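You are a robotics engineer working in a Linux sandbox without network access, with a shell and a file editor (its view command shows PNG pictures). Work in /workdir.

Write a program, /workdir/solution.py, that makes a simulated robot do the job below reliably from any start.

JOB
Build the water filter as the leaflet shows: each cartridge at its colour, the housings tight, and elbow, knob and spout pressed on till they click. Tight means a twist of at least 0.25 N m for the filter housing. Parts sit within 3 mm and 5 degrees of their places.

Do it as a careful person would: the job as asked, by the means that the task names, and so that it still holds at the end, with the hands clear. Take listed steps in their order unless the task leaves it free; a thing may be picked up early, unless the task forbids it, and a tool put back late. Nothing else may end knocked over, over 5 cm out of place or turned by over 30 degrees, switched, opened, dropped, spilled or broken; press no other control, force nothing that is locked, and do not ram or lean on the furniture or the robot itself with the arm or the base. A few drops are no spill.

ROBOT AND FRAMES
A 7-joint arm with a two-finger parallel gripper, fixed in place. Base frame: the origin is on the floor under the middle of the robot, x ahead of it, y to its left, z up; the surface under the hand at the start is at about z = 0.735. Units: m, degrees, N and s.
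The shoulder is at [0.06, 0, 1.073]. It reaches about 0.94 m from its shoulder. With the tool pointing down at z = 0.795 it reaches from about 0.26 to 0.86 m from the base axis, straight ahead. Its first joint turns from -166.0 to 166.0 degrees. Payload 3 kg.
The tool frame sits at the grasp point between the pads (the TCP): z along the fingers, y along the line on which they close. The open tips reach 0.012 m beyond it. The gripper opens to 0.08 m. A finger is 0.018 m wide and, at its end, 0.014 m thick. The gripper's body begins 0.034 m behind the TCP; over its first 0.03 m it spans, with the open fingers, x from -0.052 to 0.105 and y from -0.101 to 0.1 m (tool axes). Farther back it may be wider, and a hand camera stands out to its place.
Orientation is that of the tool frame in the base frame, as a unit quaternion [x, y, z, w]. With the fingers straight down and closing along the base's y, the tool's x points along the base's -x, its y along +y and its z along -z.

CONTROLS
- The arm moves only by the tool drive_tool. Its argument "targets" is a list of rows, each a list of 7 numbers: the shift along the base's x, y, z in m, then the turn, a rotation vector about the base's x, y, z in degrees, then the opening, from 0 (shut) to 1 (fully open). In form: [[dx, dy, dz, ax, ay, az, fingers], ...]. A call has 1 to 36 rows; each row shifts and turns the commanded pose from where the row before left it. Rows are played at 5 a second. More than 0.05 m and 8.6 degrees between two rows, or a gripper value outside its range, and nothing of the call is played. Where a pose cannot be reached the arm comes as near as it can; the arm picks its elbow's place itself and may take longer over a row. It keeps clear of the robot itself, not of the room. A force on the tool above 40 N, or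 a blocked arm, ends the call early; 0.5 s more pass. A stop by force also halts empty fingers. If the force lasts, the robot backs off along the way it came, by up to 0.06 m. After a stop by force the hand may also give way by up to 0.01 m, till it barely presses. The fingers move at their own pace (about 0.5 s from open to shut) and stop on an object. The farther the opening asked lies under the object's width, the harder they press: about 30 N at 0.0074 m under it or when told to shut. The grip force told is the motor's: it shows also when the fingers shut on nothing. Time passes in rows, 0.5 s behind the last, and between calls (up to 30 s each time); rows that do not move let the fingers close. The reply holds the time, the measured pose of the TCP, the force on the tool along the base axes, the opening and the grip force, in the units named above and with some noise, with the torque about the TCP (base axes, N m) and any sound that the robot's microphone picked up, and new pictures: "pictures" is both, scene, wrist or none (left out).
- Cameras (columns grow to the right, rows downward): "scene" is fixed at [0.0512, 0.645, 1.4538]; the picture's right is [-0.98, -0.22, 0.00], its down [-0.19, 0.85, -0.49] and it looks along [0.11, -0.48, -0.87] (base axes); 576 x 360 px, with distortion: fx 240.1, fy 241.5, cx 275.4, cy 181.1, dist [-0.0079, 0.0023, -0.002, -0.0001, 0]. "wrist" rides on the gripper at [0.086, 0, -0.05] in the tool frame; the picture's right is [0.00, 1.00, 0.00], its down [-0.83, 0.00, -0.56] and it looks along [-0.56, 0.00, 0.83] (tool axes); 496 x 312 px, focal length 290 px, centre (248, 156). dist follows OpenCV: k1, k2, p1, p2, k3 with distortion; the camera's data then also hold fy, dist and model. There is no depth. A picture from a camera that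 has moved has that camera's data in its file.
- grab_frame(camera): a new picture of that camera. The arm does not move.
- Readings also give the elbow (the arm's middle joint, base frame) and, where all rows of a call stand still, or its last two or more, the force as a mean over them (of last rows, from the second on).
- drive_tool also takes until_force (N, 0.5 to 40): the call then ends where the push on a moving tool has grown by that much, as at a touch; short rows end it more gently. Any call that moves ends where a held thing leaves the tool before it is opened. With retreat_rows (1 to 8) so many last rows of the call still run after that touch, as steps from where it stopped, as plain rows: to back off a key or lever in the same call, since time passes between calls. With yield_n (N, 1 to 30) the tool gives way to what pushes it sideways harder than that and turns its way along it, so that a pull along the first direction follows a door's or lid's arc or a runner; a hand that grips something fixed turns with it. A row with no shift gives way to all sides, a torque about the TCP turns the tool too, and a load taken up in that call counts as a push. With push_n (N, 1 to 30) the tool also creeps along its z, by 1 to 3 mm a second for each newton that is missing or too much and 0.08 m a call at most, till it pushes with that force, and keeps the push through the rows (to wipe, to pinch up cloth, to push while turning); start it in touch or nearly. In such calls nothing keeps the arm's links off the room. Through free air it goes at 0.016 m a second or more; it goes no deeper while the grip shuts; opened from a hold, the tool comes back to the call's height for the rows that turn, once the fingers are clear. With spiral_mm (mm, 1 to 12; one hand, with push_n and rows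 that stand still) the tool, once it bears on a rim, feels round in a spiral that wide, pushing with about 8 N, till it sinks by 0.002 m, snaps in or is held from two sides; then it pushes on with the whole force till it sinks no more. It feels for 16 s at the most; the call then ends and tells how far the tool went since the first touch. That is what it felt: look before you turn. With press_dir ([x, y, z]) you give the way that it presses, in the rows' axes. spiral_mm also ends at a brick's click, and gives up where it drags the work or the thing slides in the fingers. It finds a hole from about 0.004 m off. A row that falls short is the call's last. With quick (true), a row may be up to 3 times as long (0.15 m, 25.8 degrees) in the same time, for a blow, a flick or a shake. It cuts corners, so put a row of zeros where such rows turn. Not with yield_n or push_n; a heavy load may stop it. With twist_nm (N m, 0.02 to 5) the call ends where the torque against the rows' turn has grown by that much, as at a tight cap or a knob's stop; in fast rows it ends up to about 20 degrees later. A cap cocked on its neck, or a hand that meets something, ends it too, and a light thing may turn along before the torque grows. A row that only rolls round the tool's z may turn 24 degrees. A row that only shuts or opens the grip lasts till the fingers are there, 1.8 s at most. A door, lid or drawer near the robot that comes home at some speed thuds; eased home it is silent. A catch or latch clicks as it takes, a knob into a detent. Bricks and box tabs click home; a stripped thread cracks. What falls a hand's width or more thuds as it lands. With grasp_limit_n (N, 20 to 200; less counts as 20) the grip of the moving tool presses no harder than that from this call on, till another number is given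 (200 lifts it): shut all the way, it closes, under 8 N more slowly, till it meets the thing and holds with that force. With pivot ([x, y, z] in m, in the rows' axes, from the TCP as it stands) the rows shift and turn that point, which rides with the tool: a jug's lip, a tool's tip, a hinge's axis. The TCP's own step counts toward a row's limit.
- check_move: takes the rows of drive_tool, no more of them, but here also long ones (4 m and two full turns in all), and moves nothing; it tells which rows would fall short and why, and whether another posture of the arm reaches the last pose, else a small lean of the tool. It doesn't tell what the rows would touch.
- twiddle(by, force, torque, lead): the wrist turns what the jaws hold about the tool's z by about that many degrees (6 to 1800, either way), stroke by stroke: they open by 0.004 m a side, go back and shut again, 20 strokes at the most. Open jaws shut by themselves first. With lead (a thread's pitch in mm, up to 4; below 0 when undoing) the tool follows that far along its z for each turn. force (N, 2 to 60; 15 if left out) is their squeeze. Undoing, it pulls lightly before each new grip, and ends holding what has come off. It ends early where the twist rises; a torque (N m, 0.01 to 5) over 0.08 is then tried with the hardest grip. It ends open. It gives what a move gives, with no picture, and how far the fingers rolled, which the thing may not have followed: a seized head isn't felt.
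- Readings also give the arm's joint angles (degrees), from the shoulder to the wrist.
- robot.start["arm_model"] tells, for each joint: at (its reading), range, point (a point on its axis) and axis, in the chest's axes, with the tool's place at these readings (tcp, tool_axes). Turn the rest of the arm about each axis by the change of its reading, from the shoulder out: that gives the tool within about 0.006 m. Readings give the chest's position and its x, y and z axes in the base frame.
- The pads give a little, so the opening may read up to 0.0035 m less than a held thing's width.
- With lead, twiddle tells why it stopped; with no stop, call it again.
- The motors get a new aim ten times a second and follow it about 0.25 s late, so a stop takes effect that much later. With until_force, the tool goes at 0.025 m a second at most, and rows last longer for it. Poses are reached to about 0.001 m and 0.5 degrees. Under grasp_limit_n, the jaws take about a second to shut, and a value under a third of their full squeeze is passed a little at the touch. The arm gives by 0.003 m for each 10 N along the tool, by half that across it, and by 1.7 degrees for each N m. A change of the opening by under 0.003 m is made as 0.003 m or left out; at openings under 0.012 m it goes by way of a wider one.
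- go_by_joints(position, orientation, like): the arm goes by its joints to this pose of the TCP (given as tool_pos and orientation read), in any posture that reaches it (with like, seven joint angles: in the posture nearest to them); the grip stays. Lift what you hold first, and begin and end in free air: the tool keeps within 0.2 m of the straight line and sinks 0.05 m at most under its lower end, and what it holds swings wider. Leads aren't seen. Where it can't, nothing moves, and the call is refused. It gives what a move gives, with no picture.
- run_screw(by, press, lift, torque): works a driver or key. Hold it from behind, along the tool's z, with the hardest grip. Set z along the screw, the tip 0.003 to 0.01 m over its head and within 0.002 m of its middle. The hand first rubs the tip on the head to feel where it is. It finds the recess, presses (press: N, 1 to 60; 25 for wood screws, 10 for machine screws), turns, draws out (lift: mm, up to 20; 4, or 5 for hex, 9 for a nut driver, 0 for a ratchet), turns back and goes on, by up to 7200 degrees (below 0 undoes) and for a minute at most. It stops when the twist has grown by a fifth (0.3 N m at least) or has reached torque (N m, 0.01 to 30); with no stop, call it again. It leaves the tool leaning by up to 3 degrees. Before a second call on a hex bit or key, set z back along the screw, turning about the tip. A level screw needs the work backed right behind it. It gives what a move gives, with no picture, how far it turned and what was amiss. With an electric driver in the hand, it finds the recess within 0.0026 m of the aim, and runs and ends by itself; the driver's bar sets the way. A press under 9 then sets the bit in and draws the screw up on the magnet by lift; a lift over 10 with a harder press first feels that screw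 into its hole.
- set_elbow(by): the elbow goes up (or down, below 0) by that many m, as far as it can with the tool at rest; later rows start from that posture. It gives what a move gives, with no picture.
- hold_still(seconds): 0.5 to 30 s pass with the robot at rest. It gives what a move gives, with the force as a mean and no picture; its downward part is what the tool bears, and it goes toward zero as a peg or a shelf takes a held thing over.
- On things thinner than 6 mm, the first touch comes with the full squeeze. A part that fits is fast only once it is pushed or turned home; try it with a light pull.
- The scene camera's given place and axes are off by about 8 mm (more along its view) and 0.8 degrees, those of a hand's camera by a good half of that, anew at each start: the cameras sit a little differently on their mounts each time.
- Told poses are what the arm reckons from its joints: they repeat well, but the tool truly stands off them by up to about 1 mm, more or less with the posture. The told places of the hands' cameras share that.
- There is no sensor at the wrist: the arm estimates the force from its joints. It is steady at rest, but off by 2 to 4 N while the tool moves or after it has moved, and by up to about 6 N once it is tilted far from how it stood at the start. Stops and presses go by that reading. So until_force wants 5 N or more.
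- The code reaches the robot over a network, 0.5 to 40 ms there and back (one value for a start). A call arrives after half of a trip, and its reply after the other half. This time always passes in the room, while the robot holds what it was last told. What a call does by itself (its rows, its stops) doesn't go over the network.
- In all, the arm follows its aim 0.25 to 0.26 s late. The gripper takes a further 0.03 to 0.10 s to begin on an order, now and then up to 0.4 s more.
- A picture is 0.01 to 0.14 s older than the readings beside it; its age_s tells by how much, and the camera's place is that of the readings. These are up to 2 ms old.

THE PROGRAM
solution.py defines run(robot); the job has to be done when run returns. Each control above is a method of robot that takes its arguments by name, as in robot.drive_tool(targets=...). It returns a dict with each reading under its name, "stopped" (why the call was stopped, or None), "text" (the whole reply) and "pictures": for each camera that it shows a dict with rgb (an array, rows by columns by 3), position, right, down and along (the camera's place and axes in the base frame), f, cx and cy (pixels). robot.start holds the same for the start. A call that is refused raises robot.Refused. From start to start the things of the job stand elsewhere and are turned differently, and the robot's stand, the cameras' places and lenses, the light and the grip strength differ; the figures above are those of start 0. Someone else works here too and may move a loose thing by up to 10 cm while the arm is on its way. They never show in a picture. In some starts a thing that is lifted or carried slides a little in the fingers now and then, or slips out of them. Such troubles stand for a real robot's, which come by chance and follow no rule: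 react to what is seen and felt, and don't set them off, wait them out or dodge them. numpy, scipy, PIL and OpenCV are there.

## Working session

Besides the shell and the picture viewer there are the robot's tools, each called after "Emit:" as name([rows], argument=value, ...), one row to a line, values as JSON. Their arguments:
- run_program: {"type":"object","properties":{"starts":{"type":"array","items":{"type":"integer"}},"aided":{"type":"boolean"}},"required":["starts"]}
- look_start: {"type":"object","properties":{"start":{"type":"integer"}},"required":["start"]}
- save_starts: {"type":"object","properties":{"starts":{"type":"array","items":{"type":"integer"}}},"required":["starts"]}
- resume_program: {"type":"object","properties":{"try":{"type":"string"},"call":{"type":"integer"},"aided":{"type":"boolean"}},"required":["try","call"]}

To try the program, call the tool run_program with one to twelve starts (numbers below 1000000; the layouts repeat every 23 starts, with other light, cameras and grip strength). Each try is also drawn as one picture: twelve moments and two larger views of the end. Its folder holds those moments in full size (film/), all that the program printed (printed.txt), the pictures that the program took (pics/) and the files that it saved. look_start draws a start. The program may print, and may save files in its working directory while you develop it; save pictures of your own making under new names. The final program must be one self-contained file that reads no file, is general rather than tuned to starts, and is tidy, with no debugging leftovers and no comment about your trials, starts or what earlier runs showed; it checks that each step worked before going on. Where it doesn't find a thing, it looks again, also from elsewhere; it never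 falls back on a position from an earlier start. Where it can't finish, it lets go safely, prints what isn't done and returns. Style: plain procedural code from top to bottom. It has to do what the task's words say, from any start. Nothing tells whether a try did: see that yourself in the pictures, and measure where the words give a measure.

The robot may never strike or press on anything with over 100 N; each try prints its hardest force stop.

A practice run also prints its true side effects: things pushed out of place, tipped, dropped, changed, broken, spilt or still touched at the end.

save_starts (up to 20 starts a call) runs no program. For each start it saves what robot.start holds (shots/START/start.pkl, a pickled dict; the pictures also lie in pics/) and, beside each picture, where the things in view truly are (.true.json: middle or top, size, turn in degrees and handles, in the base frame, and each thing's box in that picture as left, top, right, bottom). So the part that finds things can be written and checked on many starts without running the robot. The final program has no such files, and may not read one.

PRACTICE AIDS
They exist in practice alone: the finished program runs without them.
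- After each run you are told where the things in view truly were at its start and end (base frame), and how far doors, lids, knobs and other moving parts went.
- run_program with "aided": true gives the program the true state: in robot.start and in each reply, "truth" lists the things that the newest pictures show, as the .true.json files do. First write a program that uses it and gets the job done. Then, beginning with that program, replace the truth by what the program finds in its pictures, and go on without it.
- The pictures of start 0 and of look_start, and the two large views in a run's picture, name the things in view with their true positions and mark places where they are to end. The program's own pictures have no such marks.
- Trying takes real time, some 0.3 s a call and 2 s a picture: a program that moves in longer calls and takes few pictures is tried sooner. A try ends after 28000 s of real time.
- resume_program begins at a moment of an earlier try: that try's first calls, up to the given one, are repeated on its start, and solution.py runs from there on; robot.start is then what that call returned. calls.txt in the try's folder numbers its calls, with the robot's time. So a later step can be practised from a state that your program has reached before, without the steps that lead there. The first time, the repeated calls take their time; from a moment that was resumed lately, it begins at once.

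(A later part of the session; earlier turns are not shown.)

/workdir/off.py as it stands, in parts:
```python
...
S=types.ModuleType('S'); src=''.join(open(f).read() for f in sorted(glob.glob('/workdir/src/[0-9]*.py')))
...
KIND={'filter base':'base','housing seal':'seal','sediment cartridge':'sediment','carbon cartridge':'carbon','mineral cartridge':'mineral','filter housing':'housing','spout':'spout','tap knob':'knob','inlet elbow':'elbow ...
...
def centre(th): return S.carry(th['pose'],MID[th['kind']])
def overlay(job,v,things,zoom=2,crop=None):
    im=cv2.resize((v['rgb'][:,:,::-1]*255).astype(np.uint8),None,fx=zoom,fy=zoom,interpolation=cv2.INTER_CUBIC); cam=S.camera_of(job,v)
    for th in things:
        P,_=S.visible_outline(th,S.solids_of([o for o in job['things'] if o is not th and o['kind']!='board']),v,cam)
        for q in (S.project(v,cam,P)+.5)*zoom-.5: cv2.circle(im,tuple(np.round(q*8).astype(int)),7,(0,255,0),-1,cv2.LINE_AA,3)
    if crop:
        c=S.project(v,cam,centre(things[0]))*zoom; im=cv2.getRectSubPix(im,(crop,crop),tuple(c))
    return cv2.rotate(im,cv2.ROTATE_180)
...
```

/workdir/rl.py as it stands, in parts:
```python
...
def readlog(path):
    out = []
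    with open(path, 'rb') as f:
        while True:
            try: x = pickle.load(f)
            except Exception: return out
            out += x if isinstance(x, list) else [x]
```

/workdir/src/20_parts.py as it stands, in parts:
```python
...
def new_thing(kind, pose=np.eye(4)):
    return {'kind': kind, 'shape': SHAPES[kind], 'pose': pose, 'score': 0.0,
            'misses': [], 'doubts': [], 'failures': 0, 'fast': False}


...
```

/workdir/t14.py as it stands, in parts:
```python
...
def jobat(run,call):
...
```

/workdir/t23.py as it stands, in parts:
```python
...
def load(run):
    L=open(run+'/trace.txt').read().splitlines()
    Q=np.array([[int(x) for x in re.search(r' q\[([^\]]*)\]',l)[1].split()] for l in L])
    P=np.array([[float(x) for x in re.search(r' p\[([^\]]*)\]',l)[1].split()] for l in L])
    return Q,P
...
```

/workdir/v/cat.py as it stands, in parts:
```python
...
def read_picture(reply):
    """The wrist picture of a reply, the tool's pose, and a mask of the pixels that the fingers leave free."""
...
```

```bash
cd /workdir; grep -n "housing\|measure_grip\|lower\|!!" runs/041_start118/out.txt | sed -n 15,75p | cut -c1-220; cat src/dev.py | head -100
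```

```text
37:   measure_grip [0.67 0.67] gain 0.08 [-0.26  0.03  0.16] [-1.08  0.6   0.02] ERR [0.  0.6 0.4] tilt 1/0
38:   lower 5.5 [0.53 0.08] [0.6, 1.5, 3.0] stopped in row 8: the force on the tool changed by as much as was asked; the commanded pose now lies on the row's line, as far along as the tool got
45:   lower 19.4 [ 0.38 -0.18] [1.6, 0.3, 0.8] 
46:   measure_grip [0.83 0.84] gain 0.04 [-1.07  0.09  0.73] [0.22 1.8  0.  ] ERR [-0.2 -0.3  0.1] tilt 2/3
48:   lower 7.6 [0.09 0.26] [2.6, -1.0, 0.5] 
49:   lower -5.5 [-0.05  0.25] [-0.4, 0.3, 2.6] stopped in row 9: the force on the tool changed by as much as was asked; the commanded pose now lies on the row's line, as far along as the tool got
54:   measure_grip [0.38 0.83] gain 0.47 [-3.57 -0.09  0.18] [ 1.27 -0.81  0.19] ERR [0.1 0.3 0.5] tilt 1/1
56:   lower 13.2 [-0.13 -0.18] [-0.8, 0.0, 1.1] 
57:   measure_grip [0.83 0.66] gain 0.09 [ 0.33 -0.03 -0.81] [ 0.12 -1.41  0.  ] ERR [-0.2  0.1  1.7] tilt 2/1
58:   lower 6.3 [ 0.   -0.13] [-1.3, 0.3, 3.1] stopped in row 7: the force on the tool changed by as much as was asked; the commanded pose now lies on the row's line, as far along as the tool got
65:   lower 34.4 [-0.32 -0.7 ] [0.6, 2.5, 0.5] 
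66:   measure_grip [0.88 0.9 ] gain 0.01 [ 0.1   0.07 -0.15] [-0.04  0.36 -0.  ] ERR [-0.  -0.4  0.8] tilt 1/0
68:   lower -0.6 [ 0.03 -0.61] [0.4, 0.7, 2.5] stopped in row 20: the force on the tool changed by as much as was asked; the commanded pose now lies on the row's line, as far along as the tool got
75:   lower 33.8 [ 0.12 -0.3 ] [0.1, -0.2, 0.6] 
76:   measure_grip [0.96 0.96] gain 0.01 [-0.61 -0.22  0.16] [ 0.1  -0.09  0.01] ERR [ 0.6 -0.   0.4] tilt 0/0
78:   lower -0.9 [ 0.35 -0.96] [-1.5, 0.6, 0.9] stopped in row 21: the force on the tool changed by as much as was asked; the commanded pose now lies on the row's line, as far along as the tool got
85:   lower 34.4 [0.59 0.18] [2.2, 1.8, 0.8] 
86:   measure_grip [0.87 0.88] gain 0.01 [ 0.1  -0.11 -0.12] [ 0.06  0.21 -0.01] ERR [-0.3 -0.7  1.2] tilt 0/0
88:   lower -0.4 [-0.63  0.27] [0.5, 0.8, -0.2] stopped in row 19: the force on the tool changed by as much as was asked; the commanded pose now lies on the row's line, as far along as the tool got
91:   likeliest housing 60 [0.4, 0.53] at [782. 199. 774.] moved [-0.47 -0.3  -0.11]
92:[252 p84] ('housing', -90.0, 0) at [782. 199. 774.] up-0.01 err [-0.16  0.52 -0.16] yaw -97.5 tilt 91/91 w52 cost 5.9 tilt -60 h 94 yaw 0 stop [ 398. -390.  735.] up 1.00
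95:   lower 35.1 [-0.1  0.7] [3.6, 0.7, 2.2] 
96:   measure_grip [0.72 0.72] gain 0.07 [ 0.2   0.46 -0.47] [-0.03  0.95  0.07] ERR [0.7 0.9 1.4] tilt 1/1
97:   lower 8.1 [-0.3  0.1] [4.2, -2.3, 0.5] 
98:   lower 1.5 [ 0.  -0.2] [3.9, 0.0, 2.3] stopped in row 6: the force on the tool changed by as much as was asked; the commanded pose now lies on the row's line, as far along as the tool got
99:   likeliest housing 60 [0.33, 0.48] at [ 397. -391.  797.] moved [-0.28 -0.13  0.09]
100:[276 p90] ('housing', -90.0, 0) at [ 397. -391.  797.] up1.00 err [ 0.33 -0.53  1.6 ] yaw -172.2 tilt 0/0 w52 cost 0.1 tilt 10 h 103 yaw 0 direct
103:   lower 123.8 [-0.37 -0.47] [1.3, 1.3, -0.7] 
104:   measure_grip [0.86 0.88] gain 0.03 [-0.18  0.64 -0.47] [-0.32  0.1  -0.06] ERR [ 0.3 -0.5  1.8] tilt 0/0
106:   lower 32.7 [ 0.41 -0.76] [1.4, 1.2, 0.3] 
107:   lower 22.5 [ 0.21 -0.06] [1.0, 2.5, 0.5] 
108:   measure_grip [0.72 0.74] gain 0.02 [ 0.27 -0.02 -0.04] [-0.06  0.26 -0.01] ERR [1.2 0.3 2.1] tilt 0/0
109:   lower 9.9 [-0.25 -0.07] [0.4, 1.6, 1.3] stopped in row 10: the force on the tool changed by as much as was asked; the commanded pose now lies on the row's line, as far along as the tool got
122:   likeliest housing 60 [0.43, 0.58] at [547. 180. 774.] moved [-0.41 -0.16  0.37]
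123:[347 p100] ('housing', 0.0, 0) at [547. 180. 774.] up0.00 err [ 0.67 -0.51  0.29] yaw -90.3 tilt 90/91 w52 cost 5.9 tilt -60 h 95 yaw 0 stop [443. 289. 735.] up 1.00
126:   lower 35.3 [-0.02  0.14] [1.7, -0.1, 1.6] 
127:   measure_grip [0.7  0.78] gain 0.12 [-0.78 -0.15  0.59] [ 0.03  0.62 -0.02] ERR [ 0.6 -0.3  1.7] tilt 1/2
128:   lower 7.5 [0.17 0.37] [1.0, -0.6, 1.1] 
129:   lower 2.1 [0.55 0.09] [1.8, -0.6, 0.8] stopped in row 6: the force on the tool changed by as much as was asked; the commanded pose now lies on the row's line, as far along as the tool got
130:   likeliest housing 60 [0.32, 0.44] at [443. 288. 798.] moved [ 0.12 -0.55 -0.13]
131:[370 p106] ('housing', 0.0, 0) at [443. 288. 798.] up1.00 err [0.12 0.46 2.02] yaw -177.5 tilt 0/0 w52 cost 0.1 tilt 15 h 103 yaw 0 direct
134:   lower 130.9 [0.33 0.13] [1.2, -0.5, 1.5] stopped in row 2: the force on the tool changed by as much as was asked; the commanded pose now lies on the row's line, as far along as the tool got
135:   measure_grip [0.34 0.38] gain 0.04 [-0.93 -0.1  -0.39] [ 0.02 -0.41  0.01] ERR [ 11.7 -11.7  18.5] tilt 1/11
137:   lower 130.3 [-0.02  0.21] [-0.1, 1.1, 1.1] stopped in row 2: the force on the tool changed by as much as was asked; the commanded pose now lies on the row's line, as far along as the tool got
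138:   measure_grip [0.36 0.4 ] gain 0.04 [-0.81  0.38 -0.31] [-0.17 -0.44 -0.05] ERR [ 12.5 -11.4  17.8] tilt 0/11
140:   lower 126.3 [7.18 4.2 ] [0.6, 1.6, 1.2] stopped in row 4: the force on the tool changed by as much as was asked; the commanded pose now lies on the row's line, as far along as the tool got
142:   lower 120.4 [9.4 2.8] [0.9, 2.0, 1.6] stopped in row 4: the force on the tool changed by as much as was asked; the commanded pose now lies on the row's line, as far along as the tool got
143:   lower 18.0 [2.2  1.39] [4.2, 1.1, 2.2] stopped in row 4: the force on the tool changed by as much as was asked; the commanded pose now lies on the row's line, as far along as the tool got
144:   lower 15.2 [-0.45  0.09] [1.8, 0.4, -0.9] stopped in row 5: the force on the tool changed by as much as was asked; the commanded pose now lies on the row's line, as far along as the tool got
148:!! not well housing 407 False
150:   likeliest housing 60 [0.12, 0.14] at [ 696. -113.  857.] moved [-2.57  2.34  0.02]
151:   likeliest housing 220 [0.15, 0.21] at [ 697. -113.  857.] moved [-0.88  1.8   0.03]
152:   likeliest housing 60 [0.12, 0.18] at [ 695. -114.  857.] moved [-1.77 -0.9   0.12]
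153:   likeliest housing 450 [0.06] at [ 692. -150.  843.] moved [ -5.48 -36.95 -13.72]
154:   likeliest housing 60 [0.15, 0.04] at [ 697. -115.  843.] moved [ 4.86 35.66 -0.32]
155:   likeliest housing 700 [0.13] at [ 662. -143.  839.] moved [-30.03   6.84  -3.6 ]
156:   likeliest housing 60 [0.17, 0.08] at [ 698. -115.  843.] moved [36.35 28.29  3.38]
157:   likeliest housing 60 [0.16, 0.25] at [ 696. -114.  857.] moved [0.19 0.26 0.55]
158:[493 p156] ('housing', 0.0, 0) at [ 696. -114.  857.] up1.00 err [ 0.62 -0.96 -0.17] yaw 6.9 tilt 1/4 w52 cost 0.0 tilt 0 h 103 yaw 0 direct
161:   lower 123.6 [-0.84 -0.17] [0.3, -0.8, -0.3] 
162:   measure_grip [0.61 0.82] gain 0.14 [-2.06 -0.58 -2.07] [-0.   -1.34  0.  ] ERR [ 1.9 -0.3  1.3] tilt 1/3
# ---- development hook
import pickle as _pickle, traceback as _tb, time as _time
_run = run
np.set_printoptions(precision=2, suppress=True, linewidth=200)
class _Spy:
    def __init__(s, robot):
        s._r = robot; s.start = robot.start; s.Refused = robot.Refused; s.log = []; s.n = 0; s.sabotage = False; s.stream = open('log.pkl', 'wb'); s.truth = {}; s.last = robot.start; s.trace = open('trace.txt', 'w', buffering=1)
    def __getattr__(s, name):
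        def call(**kw):
            if s.sabotage and name == 'drive_tool' and len(kw['targets']) > 3:
                s.sabotage = False; rows = [list(r) for r in kw['targets']]; k = int(_RNG.integers(2, len(rows)))
                rows = rows[:k + 1]; rows[-1][6] = min(s.last['gripper_width'] / 0.08 + 0.15, 1)
                r = s._r.drive_tool(targets=rows); heard = r.get('heard')
                r = dict(s._r.drive_tool(targets=[[0] * 7])); s.n += 1
                r['stopped'] = f'FORCED in row {k}: the held thing left the tool; the commanded pose is now the measured one'; r['heard'] = heard
            else:
                r = getattr(s._r, name)(**kw)
            s.n += 1
            if 'tool_pos' in r: s.last = r
            if 'tool_pos' in r:
                rows = np.array(kw.get('targets', np.zeros((0, 7)))); tot = rows.sum(0)
                s.trace.write(f"{s.n} {len(rows)}r d{np.round(tot[:3]*1000,1)} a{np.round(tot[3:6],1)} o{rows[-1,6]*80 if len(rows) else 0:.0f} { {k:v for k,v in kw.items() if k!='targets'} or ''} -> p{np.round(np.array(r['tool_pos'])*1000,1)} q{np.round(r['joint angles']).astype(int)} f{r['contact_force']} w{r['gripper_width']*1000:.1f} g{r['gripper_force']} {(r['stopped'] or '')[:70]} {r.get('heard') or ''}\n")
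            if r.get('stopped') and 'until_force' not in kw and 'twist_nm' not in kw: print(f'   [call {s.n} {name} stopped: {r["stopped"][:200]}]', s.last['tool_pos'], s.last['joint angles'])
            if r.get('heard'): print(f'   [call {s.n} heard {r["heard"]}]')
            if r.get('pictures'):
                s.log.append(dict(call=s.n, t=s.last['t'], tool_pos=s.last['tool_pos'], orientation=s.last['orientation'], joints=s.last['joint angles'], width=s.last['gripper_width'], pictures=r['pictures'], truth=r.get('truth', [])))
                _pickle.dump(s.log[-1], s.stream); s.stream.flush(); s.log[-1]['pictures'] = None
            return r
        return call
def run(robot):
    global SPY
    SPY = _Spy(robot); t0 = _time.process_time()
    import contextlib
    with open('out.txt', 'w', buffering=1) as f, contextlib.redirect_stdout(f):
        try: _run(SPY) if not globals().get('RESUME') else _resume(SPY)
        except Exception: print('CRASH', _tb.format_exc())
    text = open('out.txt').read(); marks = [' '.join(l[3:].split())[:48] for l in text.splitlines() if l.startswith('!!')]
    print(len(marks), '' if DROPS else '; '.join(marks[:12]), text[text.index('CRASH'):][-700:] if 'CRASH' in text else text.splitlines()[-1])
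    print('cpu', round(_time.process_time() - t0), 'calls', SPY.n, 'pictures', len(SPY.log), 't', SPY.last['t'], 'MB', __import__('resource').getrusage(0).ru_maxrss // 1000, 'forced', _FORCED)
_KIND={'filter base':'base','housing seal':'seal','sediment cartridge':'sediment','carbon cartridge':'carbon','mineral cartridge':'mineral','filter housing':'housing','spout':'spout','tap knob':'knob','inlet elbow':'elbow','seal rest':'rest','walnut pastry board':'board','spout stand':'stand'}
_MID={'base':(0,0,36),'seal':(0,0,3),'sediment':(0,0,49),'carbon':(0,0,49),'mineral':(0,0,49),'housing':(0,0,61),'spout':(0,-31,85.5),'knob':(0,0,9.5),'elbow':(-5.5,0,16)}
def _err(th):
    T=[t for l in SPY.log[-3:] for t in l['truth'] if _KIND.get(t['name'])==th['kind']]
    if not T: return ''
    c=carry(th['pose'],_MID[th['kind']]); t=min(T[::-1],key=lambda t:np.linalg.norm(np.array(t['centre'])*1000-c))
    return f"err {c-np.array(t['centre'])*1000} yaw {wrap(heading(th['pose'][:3,0])-t['yaw']):.1f} tilt {angle_between(th['pose'][:3,2],UP):.0f}/{t['tilt']}"
def show_plan(job, task, part, plan):
    s=f"[{SPY.n} p{len(SPY.log)}] {task} at {middle_of(part).round()} up{part['pose'][2,2]:.2f} {_err(part)} "
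    if plan:
        g=inverse(plan['pose'])@plan['tool']
        s+='ROUGH '*plan['rough']+f"w{plan['width']:.0f} cost {plan['cost']:.1f} tilt {np.degrees(np.arctan2(g[2,0],-g[2,2])):.0f} h {g[2,3]:.0f} yaw {heading(g[:3,1])-90:.0f} "+('direct' if plan['direct'] else f"stop {plan['goal'][:3,3].round()} up {plan['goal'][2,2]:.2f}")
    print(s if plan else s+'NO PLAN')
    _pickle.dump({k:v for k,v in job.items() if k not in ('robot','reply','survey')},open(f'job{SPY.n}.pkl','wb'))
_HELD = []
def _held_err(job, views):
    part, tool = job['held'], views[-1]['tool']
    T = [t for t in SPY.log[-1]['truth'] if _KIND.get(t['name']) == part['kind'] and np.linalg.norm(np.array(t['centre']) * 1000 - tool[:3, 3]) < 110]
    _HELD.append(dict(kind=part['kind'], grip=job['grip'], n=len(views), pic=len(SPY.log) - 1, call=SPY.n)); _pickle.dump(_HELD, open('held.pkl', 'wb'))
    if not T: return ''
    c = carry(part['pose'], _MID[part['kind']]); t = min(T, key=lambda t: np.linalg.norm(np.array(t['centre']) * 1000 - c))
    return f"ERR {(c - np.array(t['centre']) * 1000).round(1)} tilt {angle_between(part['pose'][:3, 2], UP):.0f}/{t['tilt']}"
def _resume(robot):
    global survey
    folder, call = RESUME; SPY.n = call
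    state = _pickle.load(open(f'{folder}/job{call}.pkl', 'rb'))
    views = [read_picture(dict(l, gripper_width=l['width'])) for l in _readlog(state.get('source', folder) + '/log.pkl')[:12]]
    def survey(job):
        job.update(state, survey=views, source=state.get('source', folder)); return True
    _run(robot)

def _readlog(path):
    out = []
    with open(path, 'rb') as f:
        while True:
            try: x = _pickle.load(f)
            except Exception: return out
            out += x if isinstance(x, list) else [x]
DROPS, _FORCED, _RNG, _travel, _build = {}, {}, np.random.default_rng(), travel, build
def travel(job, goal):
    if job['held']:
        kind = job['held']['kind']; kind = 'cartridge' if kind in CARTRIDGES else kind
        chance, most = DROPS.get(kind, (0, 0))
        if _FORCED.get(kind, 0) < most and _RNG.random() < chance and separation(job['aim'], goal) > 70:
            SPY.sabotage = True; _FORCED[kind] = _FORCED.get(kind, 0) + 1
    done = _travel(job, goal); SPY.sabotage = False
    return done
def build(job):
    _build(job)
    while DROPS and 'base' in job and any(job['steps']):
        k = next(k for k, t in enumerate(job['steps']) if t); print('!! GIVEN UP', job['steps'][k], SPY.n); job.setdefault('given_up', []).extend(job['steps'][k]); job['steps'][k] = []
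        global survey
        survey = lambda job: True
        _build(job)
    job['steps'].append(job.get('given_up', []))
```

```bash
cd /workdir; sed -n 371,392p runs/041_start118/trace.txt | cut -c1-230; cat > t38.py <<'E'
from t14 import *
run='runs/041_start118'; L=readlog(run+'/log.pkl'); H=pickle.load(open(run+'/held.pkl','rb')); job=jobat('041_start118',370)
ims=[]
for h in H:
    if 370<h['call']<392:
        V=[S.read_picture(dict(l,gripper_width=l['width'])) for l in L[h['pic']-1:h['pic']+1]]
        th=S.new_thing('housing',V[-1]['tool']@h['grip']); print(h['call'],h['pic'],[ (t['centre'],t['tilt'],t['yaw']) for t in L[h['pic']]['truth'] if 'housing'==KIND.get(t['name'])], centre(th), V[-1]['tool'][:3])
        for v in V: ims.append(overlay(dict(job,things=[]),v,[th],1.5))
cv2.imwrite('v/a.png',np.vstack([np.hstack(ims[:2]),np.hstack(ims[2:4])]))
E
python t38.py
```

```text
371 1r d[0. 0. 0.] a[0. 0. 0.] o74  -> p[390.2 312.  932.3] q[ 10  -4  35 147  -5  35  72] f[2.1, -0.2, 1.0] w74.0 g0.0  
372 13r d[ 52.7 -23.1 -42.1] a[-3.8 23.5 59. ] o74  -> p[443.3 288.4 890.3] q[  7  14  30 130  -9  54   6] f[0.1, 0.7, -0.2] w74.0 g0.0  
373 1r d[0. 0. 0.] a[0. 0. 0.] o74 {'pictures': 'wrist'} -> p[443.2 288.4 890.5] q[  7  14  30 130  -9  54   6] f[0.5, 0.6, -0.6] w74.0 g0.2  
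374 13r d[ -0.2   0.  -50.2] a[ 0.2 -0.2 -0.1] o74 {'until_force': 7.0} -> p[443.2 288.4 839.3] q[  9  21  28 130 -13  47   9] f[-0.6, 1.9, 0.3] w74.0 g0.0  
375 1r d[0. 0. 0.] a[0. 0. 0.] o53  -> p[443.2 288.4 839.3] q[  9  21  28 130 -13  47   9] f[-0.7, 1.7, 0.4] w52.9 g0.1  
376 1r d[0. 0. 0.] a[0. 0. 0.] o0  -> p[443.2 288.4 839.3] q[  9  21  28 130 -13  47   9] f[-0.6, 1.4, 0.1] w52.1 g35.0  
377 4r d[ 0.  0. 32.] a[0. 0. 0.] o0 {'until_force': 9} -> p[442.5 288.3 870.9] q[  8  16  29 130 -10  51   7] f[0.1, 0.9, -1.5] w52.1 g35.2  
378 28r d[ 258.1 -405.1  153.3] a[ -0.    0.1 -46.4] o0  -> p[ 701.2 -116.5 1023.9] q[-17  30   9  80  -4  84   1] f[-0.2, 0.6, -0.5] w51.8 g34.6  
379 1r d[0. 0. 0.] a[0. 0. 0.] o0 {'pictures': 'wrist'} -> p[ 701.2 -116.5 1024.4] q[-17  30   9  80  -4  84   1] f[-1.1, 0.4, -0.7] w51.8 g35.1  
380 2r d[-0.1 -0.1 -9.4] a[0.2 0.3 0.1] o0 {'until_force': 7.0} -> p[ 701.1 -116.5 1021.6] q[-17  31   9  80  -4  84   1] f[1.2, -0.5, 1.5] w51.8 g35.6 stopped in row 2: the force on the tool changed by as much as was aske 
381 1r d[0. 0. 0.] a[0. 0. 0.] o0 {'pictures': 'wrist'} -> p[ 701.1 -116.5 1021.6] q[-17  31   9  80  -4  84   1] f[1.4, -0.6, 1.4] w51.8 g35.4  
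382 2r d[-0.4 -0.  -6.9] a[0.2 0.6 0.1] o0  -> p[ 701.2 -116.9 1021.1] q[-17  31   9  80  -4  85   1] f[0.8, 0.0, 11.5] w51.8 g34.8  
383 20r d[ -0.5   0.3 -98.5] a[ 0.1 -0.  -0. ] o0 {'until_force': 7.0} -> p[ 701.  -116.5 1020.9] q[-17  31   8  80  -4  85   1] f[-0.1, 1.1, 1.1] w51.8 g34.5 stopped in row 2: the force on the tool changed by as much as was aske 
384 1r d[0. 0. 0.] a[0. 0. 0.] o0 {'pictures': 'wrist'} -> p[ 701.  -116.5 1020.9] q[-17  31   8  79  -4  85   1] f[-0.2, 1.1, 1.0] w51.8 g35.0  
385 1r d[0. 0. 0.] a[0. 0. 0.] o0 {'pictures': 'wrist'} -> p[ 701.  -116.5 1020.9] q[-17  31   8  79  -4  85   1] f[-0.1, 1.1, 1.3] w51.8 g35.1  
386 22r d[  -0.5    0.3 -108.3] a[-0.1  0.4 -0. ] o0  -> p[ 705.5 -113.3 1016.9] q[-16  32   8  79  -4  84   1] f[-0.5, 2.5, 0.8] w51.6 g34.3 stopped in row 7: the force on the tool passed its limit at 46 N (the  
387 36r d[ -2.4  -1.6 -71. ] a[-0.2  0.4 -0.1] o0 {'until_force': 7.0} -> p[ 706.  -113.3 1016.8] q[-16  32   8  79  -4  84   1] f[0.6, 1.6, 1.2] w51.6 g34.4 stopped in row 4: the force on the tool changed by as much as was aske 
388 1r d[0. 0. 4.] a[0. 0. 0.] o0  -> p[ 706.  -113.6 1020.9] q[-16  32   8  79  -4  85   1] f[-0.7, 1.5, -0.6] w51.6 g35.2  
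389 4r d[  -3.7   -3.4 -110.3] a[-0.4  1.  -0.1] o0  -> p[ 708.5 -113.3 1011. ] q[-16  32   8  79  -4  83   1] f[0.9, 1.4, 0.8] w51.3 g35.2 stopped in row 3: the force on the tool passed its limit at 40 N (the  
390 36r d[ -3.3  -1.8 -71. ] a[-0.   0.6 -0.1] o0 {'until_force': 7.0} -> p[ 708.9 -113.5 1010.9] q[-16  32   8  79  -4  83   1] f[0.9, 2.0, 1.6] w51.3 g35.0 stopped in row 4: the force on the tool changed by as much as was aske 
391 1r d[0. 0. 4.] a[0. 0. 0.] o0  -> p[ 708.5 -113.6 1015. ] q[-16  32   8  79  -4  84   1] f[0.1, 2.2, -0.1] w51.3 g34.8  
392 4r d[  -9.2   -3.  -104.4] a[ 0.1  1.3 -0.3] o0  -> p[ 700.7 -116.4  910.5] q[-16  37   7  87  -5  72   1] f[4.2, 0.0, 2.5] w51.3 g35.2  
381 108 [([0.703, -0.027, 0.848], 0, -98.0), ([0.698, 0.153, 0.774], 91, 169.0), ([0.69, -0.105, 0.962], 11, -100.0)] [ 701.13 -116.51  980.32] [[  -0.95    0.16   -0.25  701.1 ]
 [   0.15    0.99    0.04 -116.5 ]
 [   0.26   -0.     -0.97 1021.6 ]]
385 110 [([0.703, -0.027, 0.848], 0, -98.0), ([0.698, 0.153, 0.774], 91, 169.0), ([0.689, -0.105, 0.962], 11, -100.0)] [ 701.09 -116.5   979.76] [[  -0.95    0.15   -0.27  701.  ]
 [   0.15    0.99    0.04 -116.5 ]
 [   0.27    0.     -0.96 1020.9 ]]
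```

View /workdir/v/a.png

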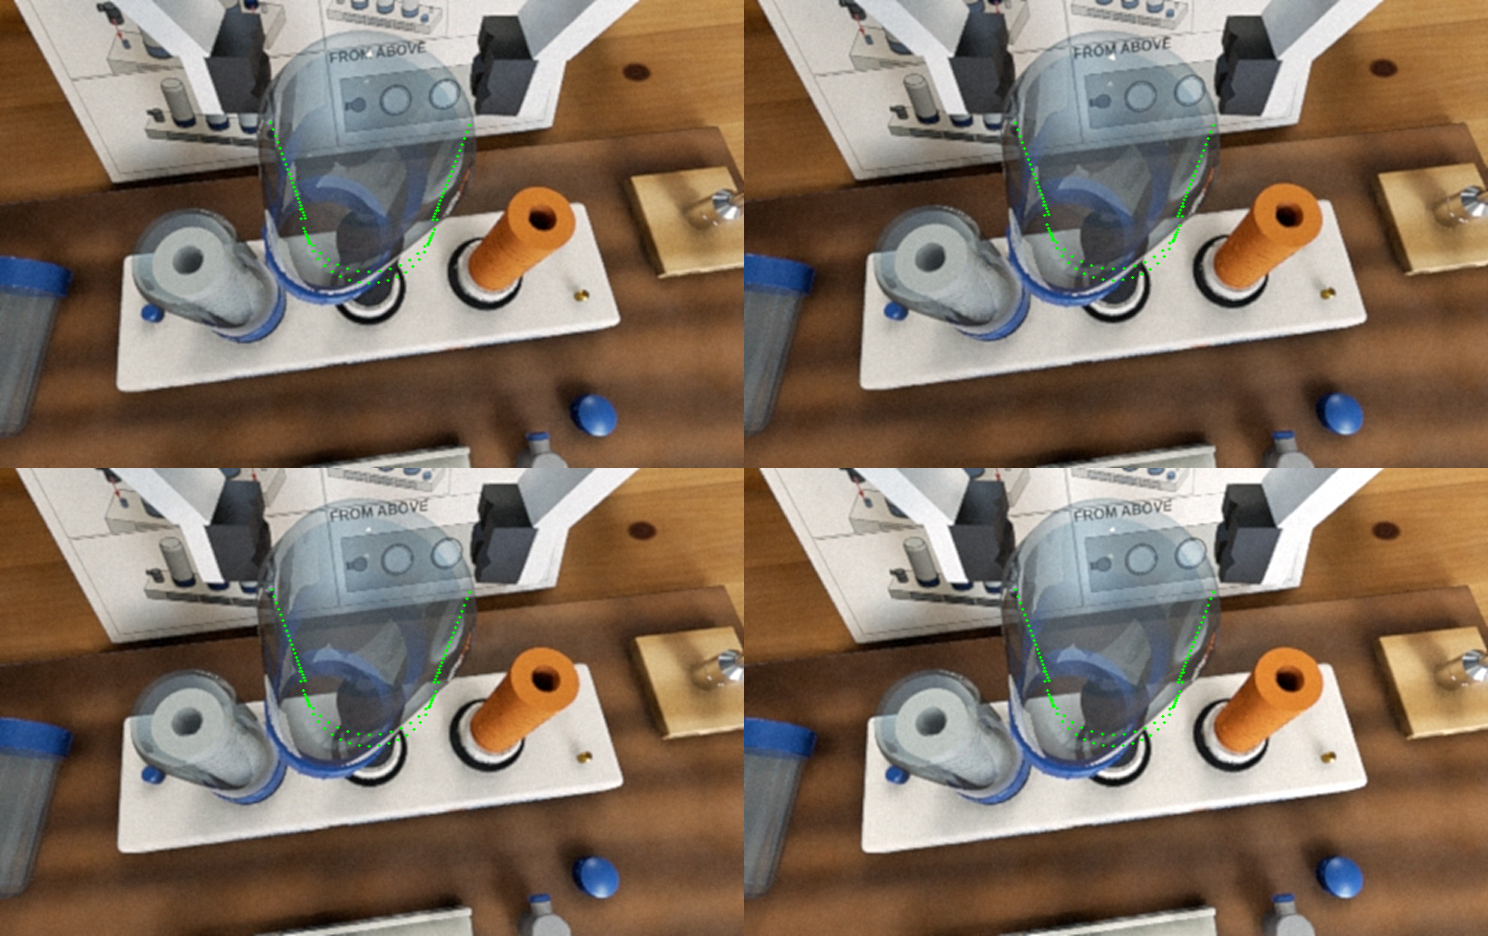

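```bash
cd /workdir; awk '/\(.spout., 157/{f=1} f' runs/041_start115/out.txt | head -32 | cut -c1-170; echo; awk '/\(.spout., 157/{f=1} f' runs/041_start113/out.txt | head -22 | cut -c1-170; cat src/40_motion.py
```

```text
[657 p172] ('spout', 157, 24) at [870. 305. 847.] up0.99 err [-0.69  0.48  0.08] yaw 0.0 tilt 6/6 w10 cost 0.1 tilt -15 h 162 yaw 90 direct
   still_there 0.76 0.27 [ 0.63  0.27 -0.  ]
   gripped 9.1 42.1
   lower 34.1 [ 0.45 -1.23] [-0.1, 0.3, -2.1] 
   measure_grip [0.53 0.69] gain 0.07 [-0.26 -0.34  0.33] [ 0.07 -0.02 -0.19] ERR [-0.4  1.7  0.2] tilt 0/1
   base_seen 0.74 [ 0.35  0.56 -0.03] [-0.    0.   -0.52]
   stub 0.45 [-0.25 -1.06 -0.  ]
   lower 16.6 [-0.19 -0.68] [0.0, -0.6, -0.2] stopped in row 12: the force on the tool changed by as much as was asked; the commanded pose now lies on the row's line, as 
   lower 16.8 [0.67 0.08] [1.6, -0.1, 0.1] stopped in row 12: the force on the tool changed by as much as was asked; the commanded pose now lies on the row's line, as far
   lower 17.1 [0.73 0.25] [-0.7, 0.9, -0.1] stopped in row 11: the force on the tool changed by as much as was asked; the commanded pose now lies on the row's line, as fa
   lower 16.9 [ 0.42 -0.33] [-0.7, -1.0, 0.0] stopped in row 11: the force on the tool changed by as much as was asked; the commanded pose now lies on the row's line, as 
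   lower 17.2 [-0.25  0.57] [-0.2, -0.7, 0.7] stopped in row 11: the force on the tool changed by as much as was asked; the commanded pose now lies on the row's line, as 
   lower 17.2 [-1.03  0.19] [-0.2, -0.6, 0.2] stopped in row 11: the force on the tool changed by as much as was asked; the commanded pose now lies on the row's line, as 
   lower 17.4 [0.67 0.58] [-0.5, -0.1, 0.1] stopped in row 11: the force on the tool changed by as much as was asked; the commanded pose now lies on the row's line, as fa
   lower 17.6 [0.61 0.38] [-0.5, 0.0, 0.5] stopped in row 11: the force on the tool changed by as much as was asked; the commanded pose now lies on the row's line, as far
   lower -0.5 [ 0.18 -0.78] [-0.8, -0.3, 0.5] stopped in row 20: the force on the tool changed by as much as was asked; the commanded pose now lies on the row's line, as 
   lower -0.3 [ 1.13 -1.1 ] [0.6, -0.7, 0.7] stopped in row 16: the force on the tool changed by as much as was asked; the commanded pose now lies on the row's line, as f
   lower -0.1 [ 2.2  -0.02] [-4.4, -4.3, 24.1] 
   lower 0.2 [4.5  0.93] [-1.6, -1.1, 3.7] stopped in row 14: the force on the tool passed its limit at 42 N (the readings are from after the stop); the commanded pose is
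!! insert failed spout 697
   lower 33.5 [-0.1   0.22] [-1.3, -0.4, -2.1] 
   measure_grip [0.33 0.53] gain 0.2 [ 0.44 -0.49 -0.02] [ 0.13  0.13 -0.09] ERR [-1.   8.3 -1.5] tilt 0/6
   stub 0.3 [-0.76 -0.67 -0.  ]
   lower 0.4 [-0.2   0.37] [0.9, -0.1, -0.7] stopped in row 21: the force on the tool changed by as much as was asked; the commanded pose now lies on the row's line, as f
   lower 0.6 [ 0.53 -0.  ] [0.8, -0.6, -0.5] stopped in row 17: the force on the tool changed by as much as was asked; the commanded pose now lies on the row's line, as f
   lower 0.9 [1.83 0.47] [-3.2, -3.8, 24.6] 
   lower 1.0 [4.75 0.72] [-1.2, -2.1, 4.6] stopped in row 12: the force on the tool passed its limit at 40 N (the readings are from after the stop); the commanded pose is
!! insert failed spout 707
   lower 33.5 [0.03 0.28] [1.0, -0.3, -0.7] 
   measure_grip [0.31 0.67] gain 0.18 [2.13 0.18 7.44] [-0.11  0.04 -0.12] ERR [ 1.2  9.6 -9.2] tilt 0/7
   stub 0.0 [0. 0. 0.]
   lower -6.7 [-0.34  0.79] [1.2, -1.4, 0.8] stopped in row 24: the force on the tool changed by as much as was asked; the commanded pose now lies on the row's line, as f

[781 p208] ('spout', 157, 24) at [874. 232. 846.] up0.99 err [ 0.75  0.73 -0.25] yaw -0.1 tilt 6/6 w10 cost 0.2 tilt -15 h 162 yaw 90 direct
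   still_there 0.64 0.26 [-0.19  0.38 -0.  ]
   gripped 9.2 35.2
   lower 33.6 [0.26 0.17] [0.2, 2.0, -1.7] 
   measure_grip [0.43 0.7 ] gain 0.09 [ 0.01 -0.04  5.48] [-0.   -0.43 -0.04] ERR [-3.   6.  -7.2] tilt 1/5
   base_seen 0.81 [-0.09  0.11  0.01] [ 0.    0.   -0.07]
   stub 0.45 [-0.41  0.05 -0.  ]
   lower -5.8 [0.23 0.35] [0.4, 0.9, -0.1] stopped in row 24: the force on the tool changed by as much as was asked; the commanded pose now lies on the row's line, as far
   lower -5.7 [0.92 0.62] [-3.2, -0.6, 14.2] 
   lower -7.9 [3.48 0.41] [-4.1, -1.6, 24.2] 
   lower -9.1 [1.84 0.55] [-5.4, -2.5, 34.8] 
!! insert failed spout 798
   lower 33.8 [-0.09  0.07] [1.0, 1.6, -0.7] 
   measure_grip [0.2  0.41] gain 0.17 [ 2.79 -0.26  5.67] [0.07 0.38 0.01] ERR [ -6.4   7.8 -16.4] tilt 0/7
   stub 0.0 [0. 0. 0.]
   lower -16.4 [2.04 0.2 ] [0.4, 1.8, -0.4] stopped in row 29: the force on the tool changed by as much as was asked; the commanded pose now lies on the row's line, as fa
   lower -16.3 [2.22 0.76] [0.5, 2.0, -0.7] 
   lower -15.6 [1.04 0.6 ] [0.7, 1.6, -1.8] 
   lower -16.2 [-0.88  0.51] [0.9, 1.7, -2.0] 
!! insert failed spout 809
   lower 33.4 [1.08 0.8 ] [0.6, 0.4, -2.0] 
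   measure_grip [0.31 0.34] gain 0.21 [ 3.96 -0.29 12.96] [0.07 0.12 0.03] ERR [ -6.    7.6 -30.3] tilt 0/7
# ---------------------------------------------------------------------------- moving


def tool_pose(job):
    pose = shift(*(1000 * np.array(job['reply']['tool_pos'])))
    pose[:3, :3] = Rotation.from_quat(job['reply']['orientation']).as_matrix()
    return pose


def separation(poses, pose):
    """How far poses lie from another, with a degree counting as two millimetres."""
    turns = Rotation.from_matrix(poses[..., :3, :3] @ pose[:3, :3].T).magnitude()
    return np.hypot(np.linalg.norm(poses[..., :3, 3] - pose[:3, 3], axis=-1), 2 * np.degrees(turns))


def follow_aim(job, steps):
    """Keeps count of the commanded pose, from which the next rows will start."""
    aims, stopped, tool = job['aim'][None], job['reply']['stopped'], tool_pose(job)
    for move, rotation in steps:
        shares = np.linspace(0.05, 1, 20)[:, None]
        row = turn(*(shares * rotation).T) @ aims[-1]
        row[:, :3, 3] = aims[-1, :3, 3] + shares * move
        aims = np.vstack([aims, row])
    job['aim'] = aims[np.argmin(separation(aims, tool)) if stopped else -1]
    if separation(job['aim'], tool) > 5 or 'measured' in (stopped or ''):
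        job['aim'] = tool


def drive(job, steps, **options):
    """Plays steps of (shift, turn) with the present opening; tells why the arm stopped early, if it did."""
    for batch in [steps[first:first + 36] for first in range(0, len(steps), 36)]:
        rows = [[*map(float, move / 1000), *map(float, rotation), job['opening'] / 80] for move, rotation in batch]
        job['reply'] = job['robot'].drive_tool(targets=rows, **options)
        job['sounds'] += str(job['reply'].get('heard') or '')
        follow_aim(job, batch)
        if job['held']:
            job['held']['pose'] = tool_pose(job) @ job['grip']
        if job['reply']['stopped']:
            break
    return job['reply']['stopped']


def pause(job, rows=1, **options):
    return drive(job, [(np.zeros(3), np.zeros(3))] * rows, **options)


def set_opening(job, opening):
    """Moves the fingers and tells how far apart they have come to rest."""
    job['opening'] = float(np.clip(opening, 0, 80))
    pause(job)
    return 1000 * job['reply']['gripper_width']


def shut(job):
    """Shuts the fingers, once more if a jolt halts them, and tells how far apart they have come to rest."""
    for _ in range(3):
        width = set_opening(job, 0)
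        if not job['reply']['stopped']:
            break
    return width


def trust_readings(job, share):
    """In free air, draws the count of the commanded pose a share of the way to the measured one."""
    move, rotation = step_between(job['aim'], tool_pose(job))
    place = job['aim'][:3, 3] + share * move
    job['aim'] = turn(*share * rotation) @ job['aim']
    job['aim'][:3, 3] = place


def move_straight(job, goal, pace=30.0, **options):
    move, rotation = step_between(job['aim'], goal)
    count = int(max(np.ceil(np.linalg.norm(move) / pace), np.ceil(np.linalg.norm(rotation) / 7), 1))
    stopped = drive(job, [(move / count, rotation / count)] * count, **options)
    trust_readings(job, 0 if stopped else 0.4)
    return stopped


def rise(job, height, **options):
    return move_straight(job, shift(z=height) @ job['aim'], 12, **options)


def polar_lengths(corners):
    """Lengths of the legs between rows of polar values, with turns counted as lengths too."""
    return np.abs(np.diff(corners, axis=0) / [np.degrees(1 / corners[:, 1].max()), 1, 1, 0.3, 0.25, 0.25]).max(1)


def route(job, goal):
    """Tool poses that lead to a goal over everything in between, with a held part kept low; or None."""
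    solids, points = obstacles(job), hand_points(job)
    ends = np.array([polar(job['aim']), polar(goal)])
    line = np.linspace(*ends, int(polar_lengths(ends * [1, 1, 0, 1, 1, 1])[0] / 12) + 2)
    line[1:-1, 2] = ends[:, 2].min() if job['held'] else ends[:, 2].max()
    plan, spare = carry(from_polar(line), points[::7])[..., :2], clearance(from_polar(ends), solids, points) - 2
    wanted = np.minimum(*[spare[end] + 0.3 * np.linalg.norm(plan - plan[end], axis=2).max(1) for end in (0, -1)])
    for _ in range(24):
        tight = clearance(drawn_in(line), solids, points) < np.minimum(wanted, 22)
        if not tight[1:-1].any():
            break
        line[1:-1, 2] += 15 * tight[1:-1] * (line[1:-1, 2] < 1180)
        line[:, 2] = np.minimum(np.maximum.accumulate(line[:, 2]), np.maximum.accumulate(line[::-1, 2])[::-1])
    line[:, 2] = maximum_filter1d(line[:, 2], 3)
    corners = np.vstack([ends[0], line, ends[1]])
    marks = np.r_[0, np.cumsum(polar_lengths(corners) + 1e-6)]
    samples = np.linspace(0, marks[-1], int(marks[-1] / 5) + 2)
    path = drawn_in(np.stack([np.interp(samples, marks, column) for column in corners.T], 1))
    path[[0, -1]] = job['aim'], goal
    return path if clearance(path, solids, points).min() >= min(*spare, 3) else None


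def steps_along(path, pace):
    """Cuts a path into rows that start and end gently."""
    moves = np.linalg.norm(np.diff(path[:, :3, 3], axis=0), axis=1)
    turns = Rotation.from_matrix(path[1:, :3, :3] @ path[:-1, :3, :3].transpose(0, 2, 1)).magnitude()
    marks = np.r_[0, np.cumsum(np.maximum(moves / pace, np.degrees(turns) / 6) + 1e-9)]
    sizes = np.r_[0.5, np.ones(int(marks[-1])), 0.5]
    picks = np.searchsorted(marks, np.cumsum(sizes)[:-1] / sizes.sum() * marks[-1])
    poses = path[np.r_[0, picks, len(path) - 1]]
    return [step_between(a, b) for a, b in zip(poses, poses[1:])]


def hand_points(job):
    """Points, in the tool's frame, on the hand and on what it holds."""
    points = [BODY_POINTS, finger_points(1000 * job['reply']['gripper_width'])]
    if job['held']:
        points.append(carry(job['grip'], points_on(job['held']['kind'])))
    return np.vstack(points)


def lost_hold(job):
    """Whether the part that was held has left the fingers."""
    return bool(job['held']) and 1000 * job['reply']['gripper_width'] < 0.35 * job['gripped']


def travel(job, goal):
    """Takes the tool and what it holds to a pose in free air; tells whether it got there."""
    for _ in range(3):
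        path = route(job, goal)
        if path is None:
            print('!! travel: no route', SPY.n)  # DEBUG
            return False
        stopped = drive(job, steps_along(path, 24 if job['held'] else 38))
        if lost_hold(job):
            return False
        if 'force' in (stopped or ''):
            print('!! travel: bumped', SPY.n, stopped[:70])  # DEBUG
            rise(job, 25, until_force=15)
            return False
        arrived = separation(tool_pose(job), goal) < 3
        trust_readings(job, 0.75 if arrived else 1)
        if arrived and not stopped:
            return True
    return separation(tool_pose(job), goal) < 5


def straighten_arm(job):
    """Brings the elbow back over the shoulder; left alone, it wanders sideways till a joint runs out of travel."""
    if posture(job['aim'])['elbow'][2] - 1000 * job['reply']['elbow'][2] > 15:
        job['reply'] = job['robot'].set_elbow(by=0.3)
    bearing = float(np.clip(polar(job['aim'])[0], -50, 50))
    high = from_polar([bearing, 440, 1150, 0, 0, 0])
    if abs(job['reply']['joint angles'][2]) > 50 and not job['held'] and travel(job, high):
        print('   straighten', SPY.n, job['reply']['joint angles'])  # DEBUG
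        with suppress(job['robot'].Refused):
            job['reply'] = job['robot'].go_by_joints(
                position=list(high[:3, 3] / 1000), orientation=list(Rotation.from_matrix(high[:3, :3]).as_quat()),
                like=[bearing, -20, 0, 128, 0, 72, 0])
            job['aim'] = tool_pose(job)
```

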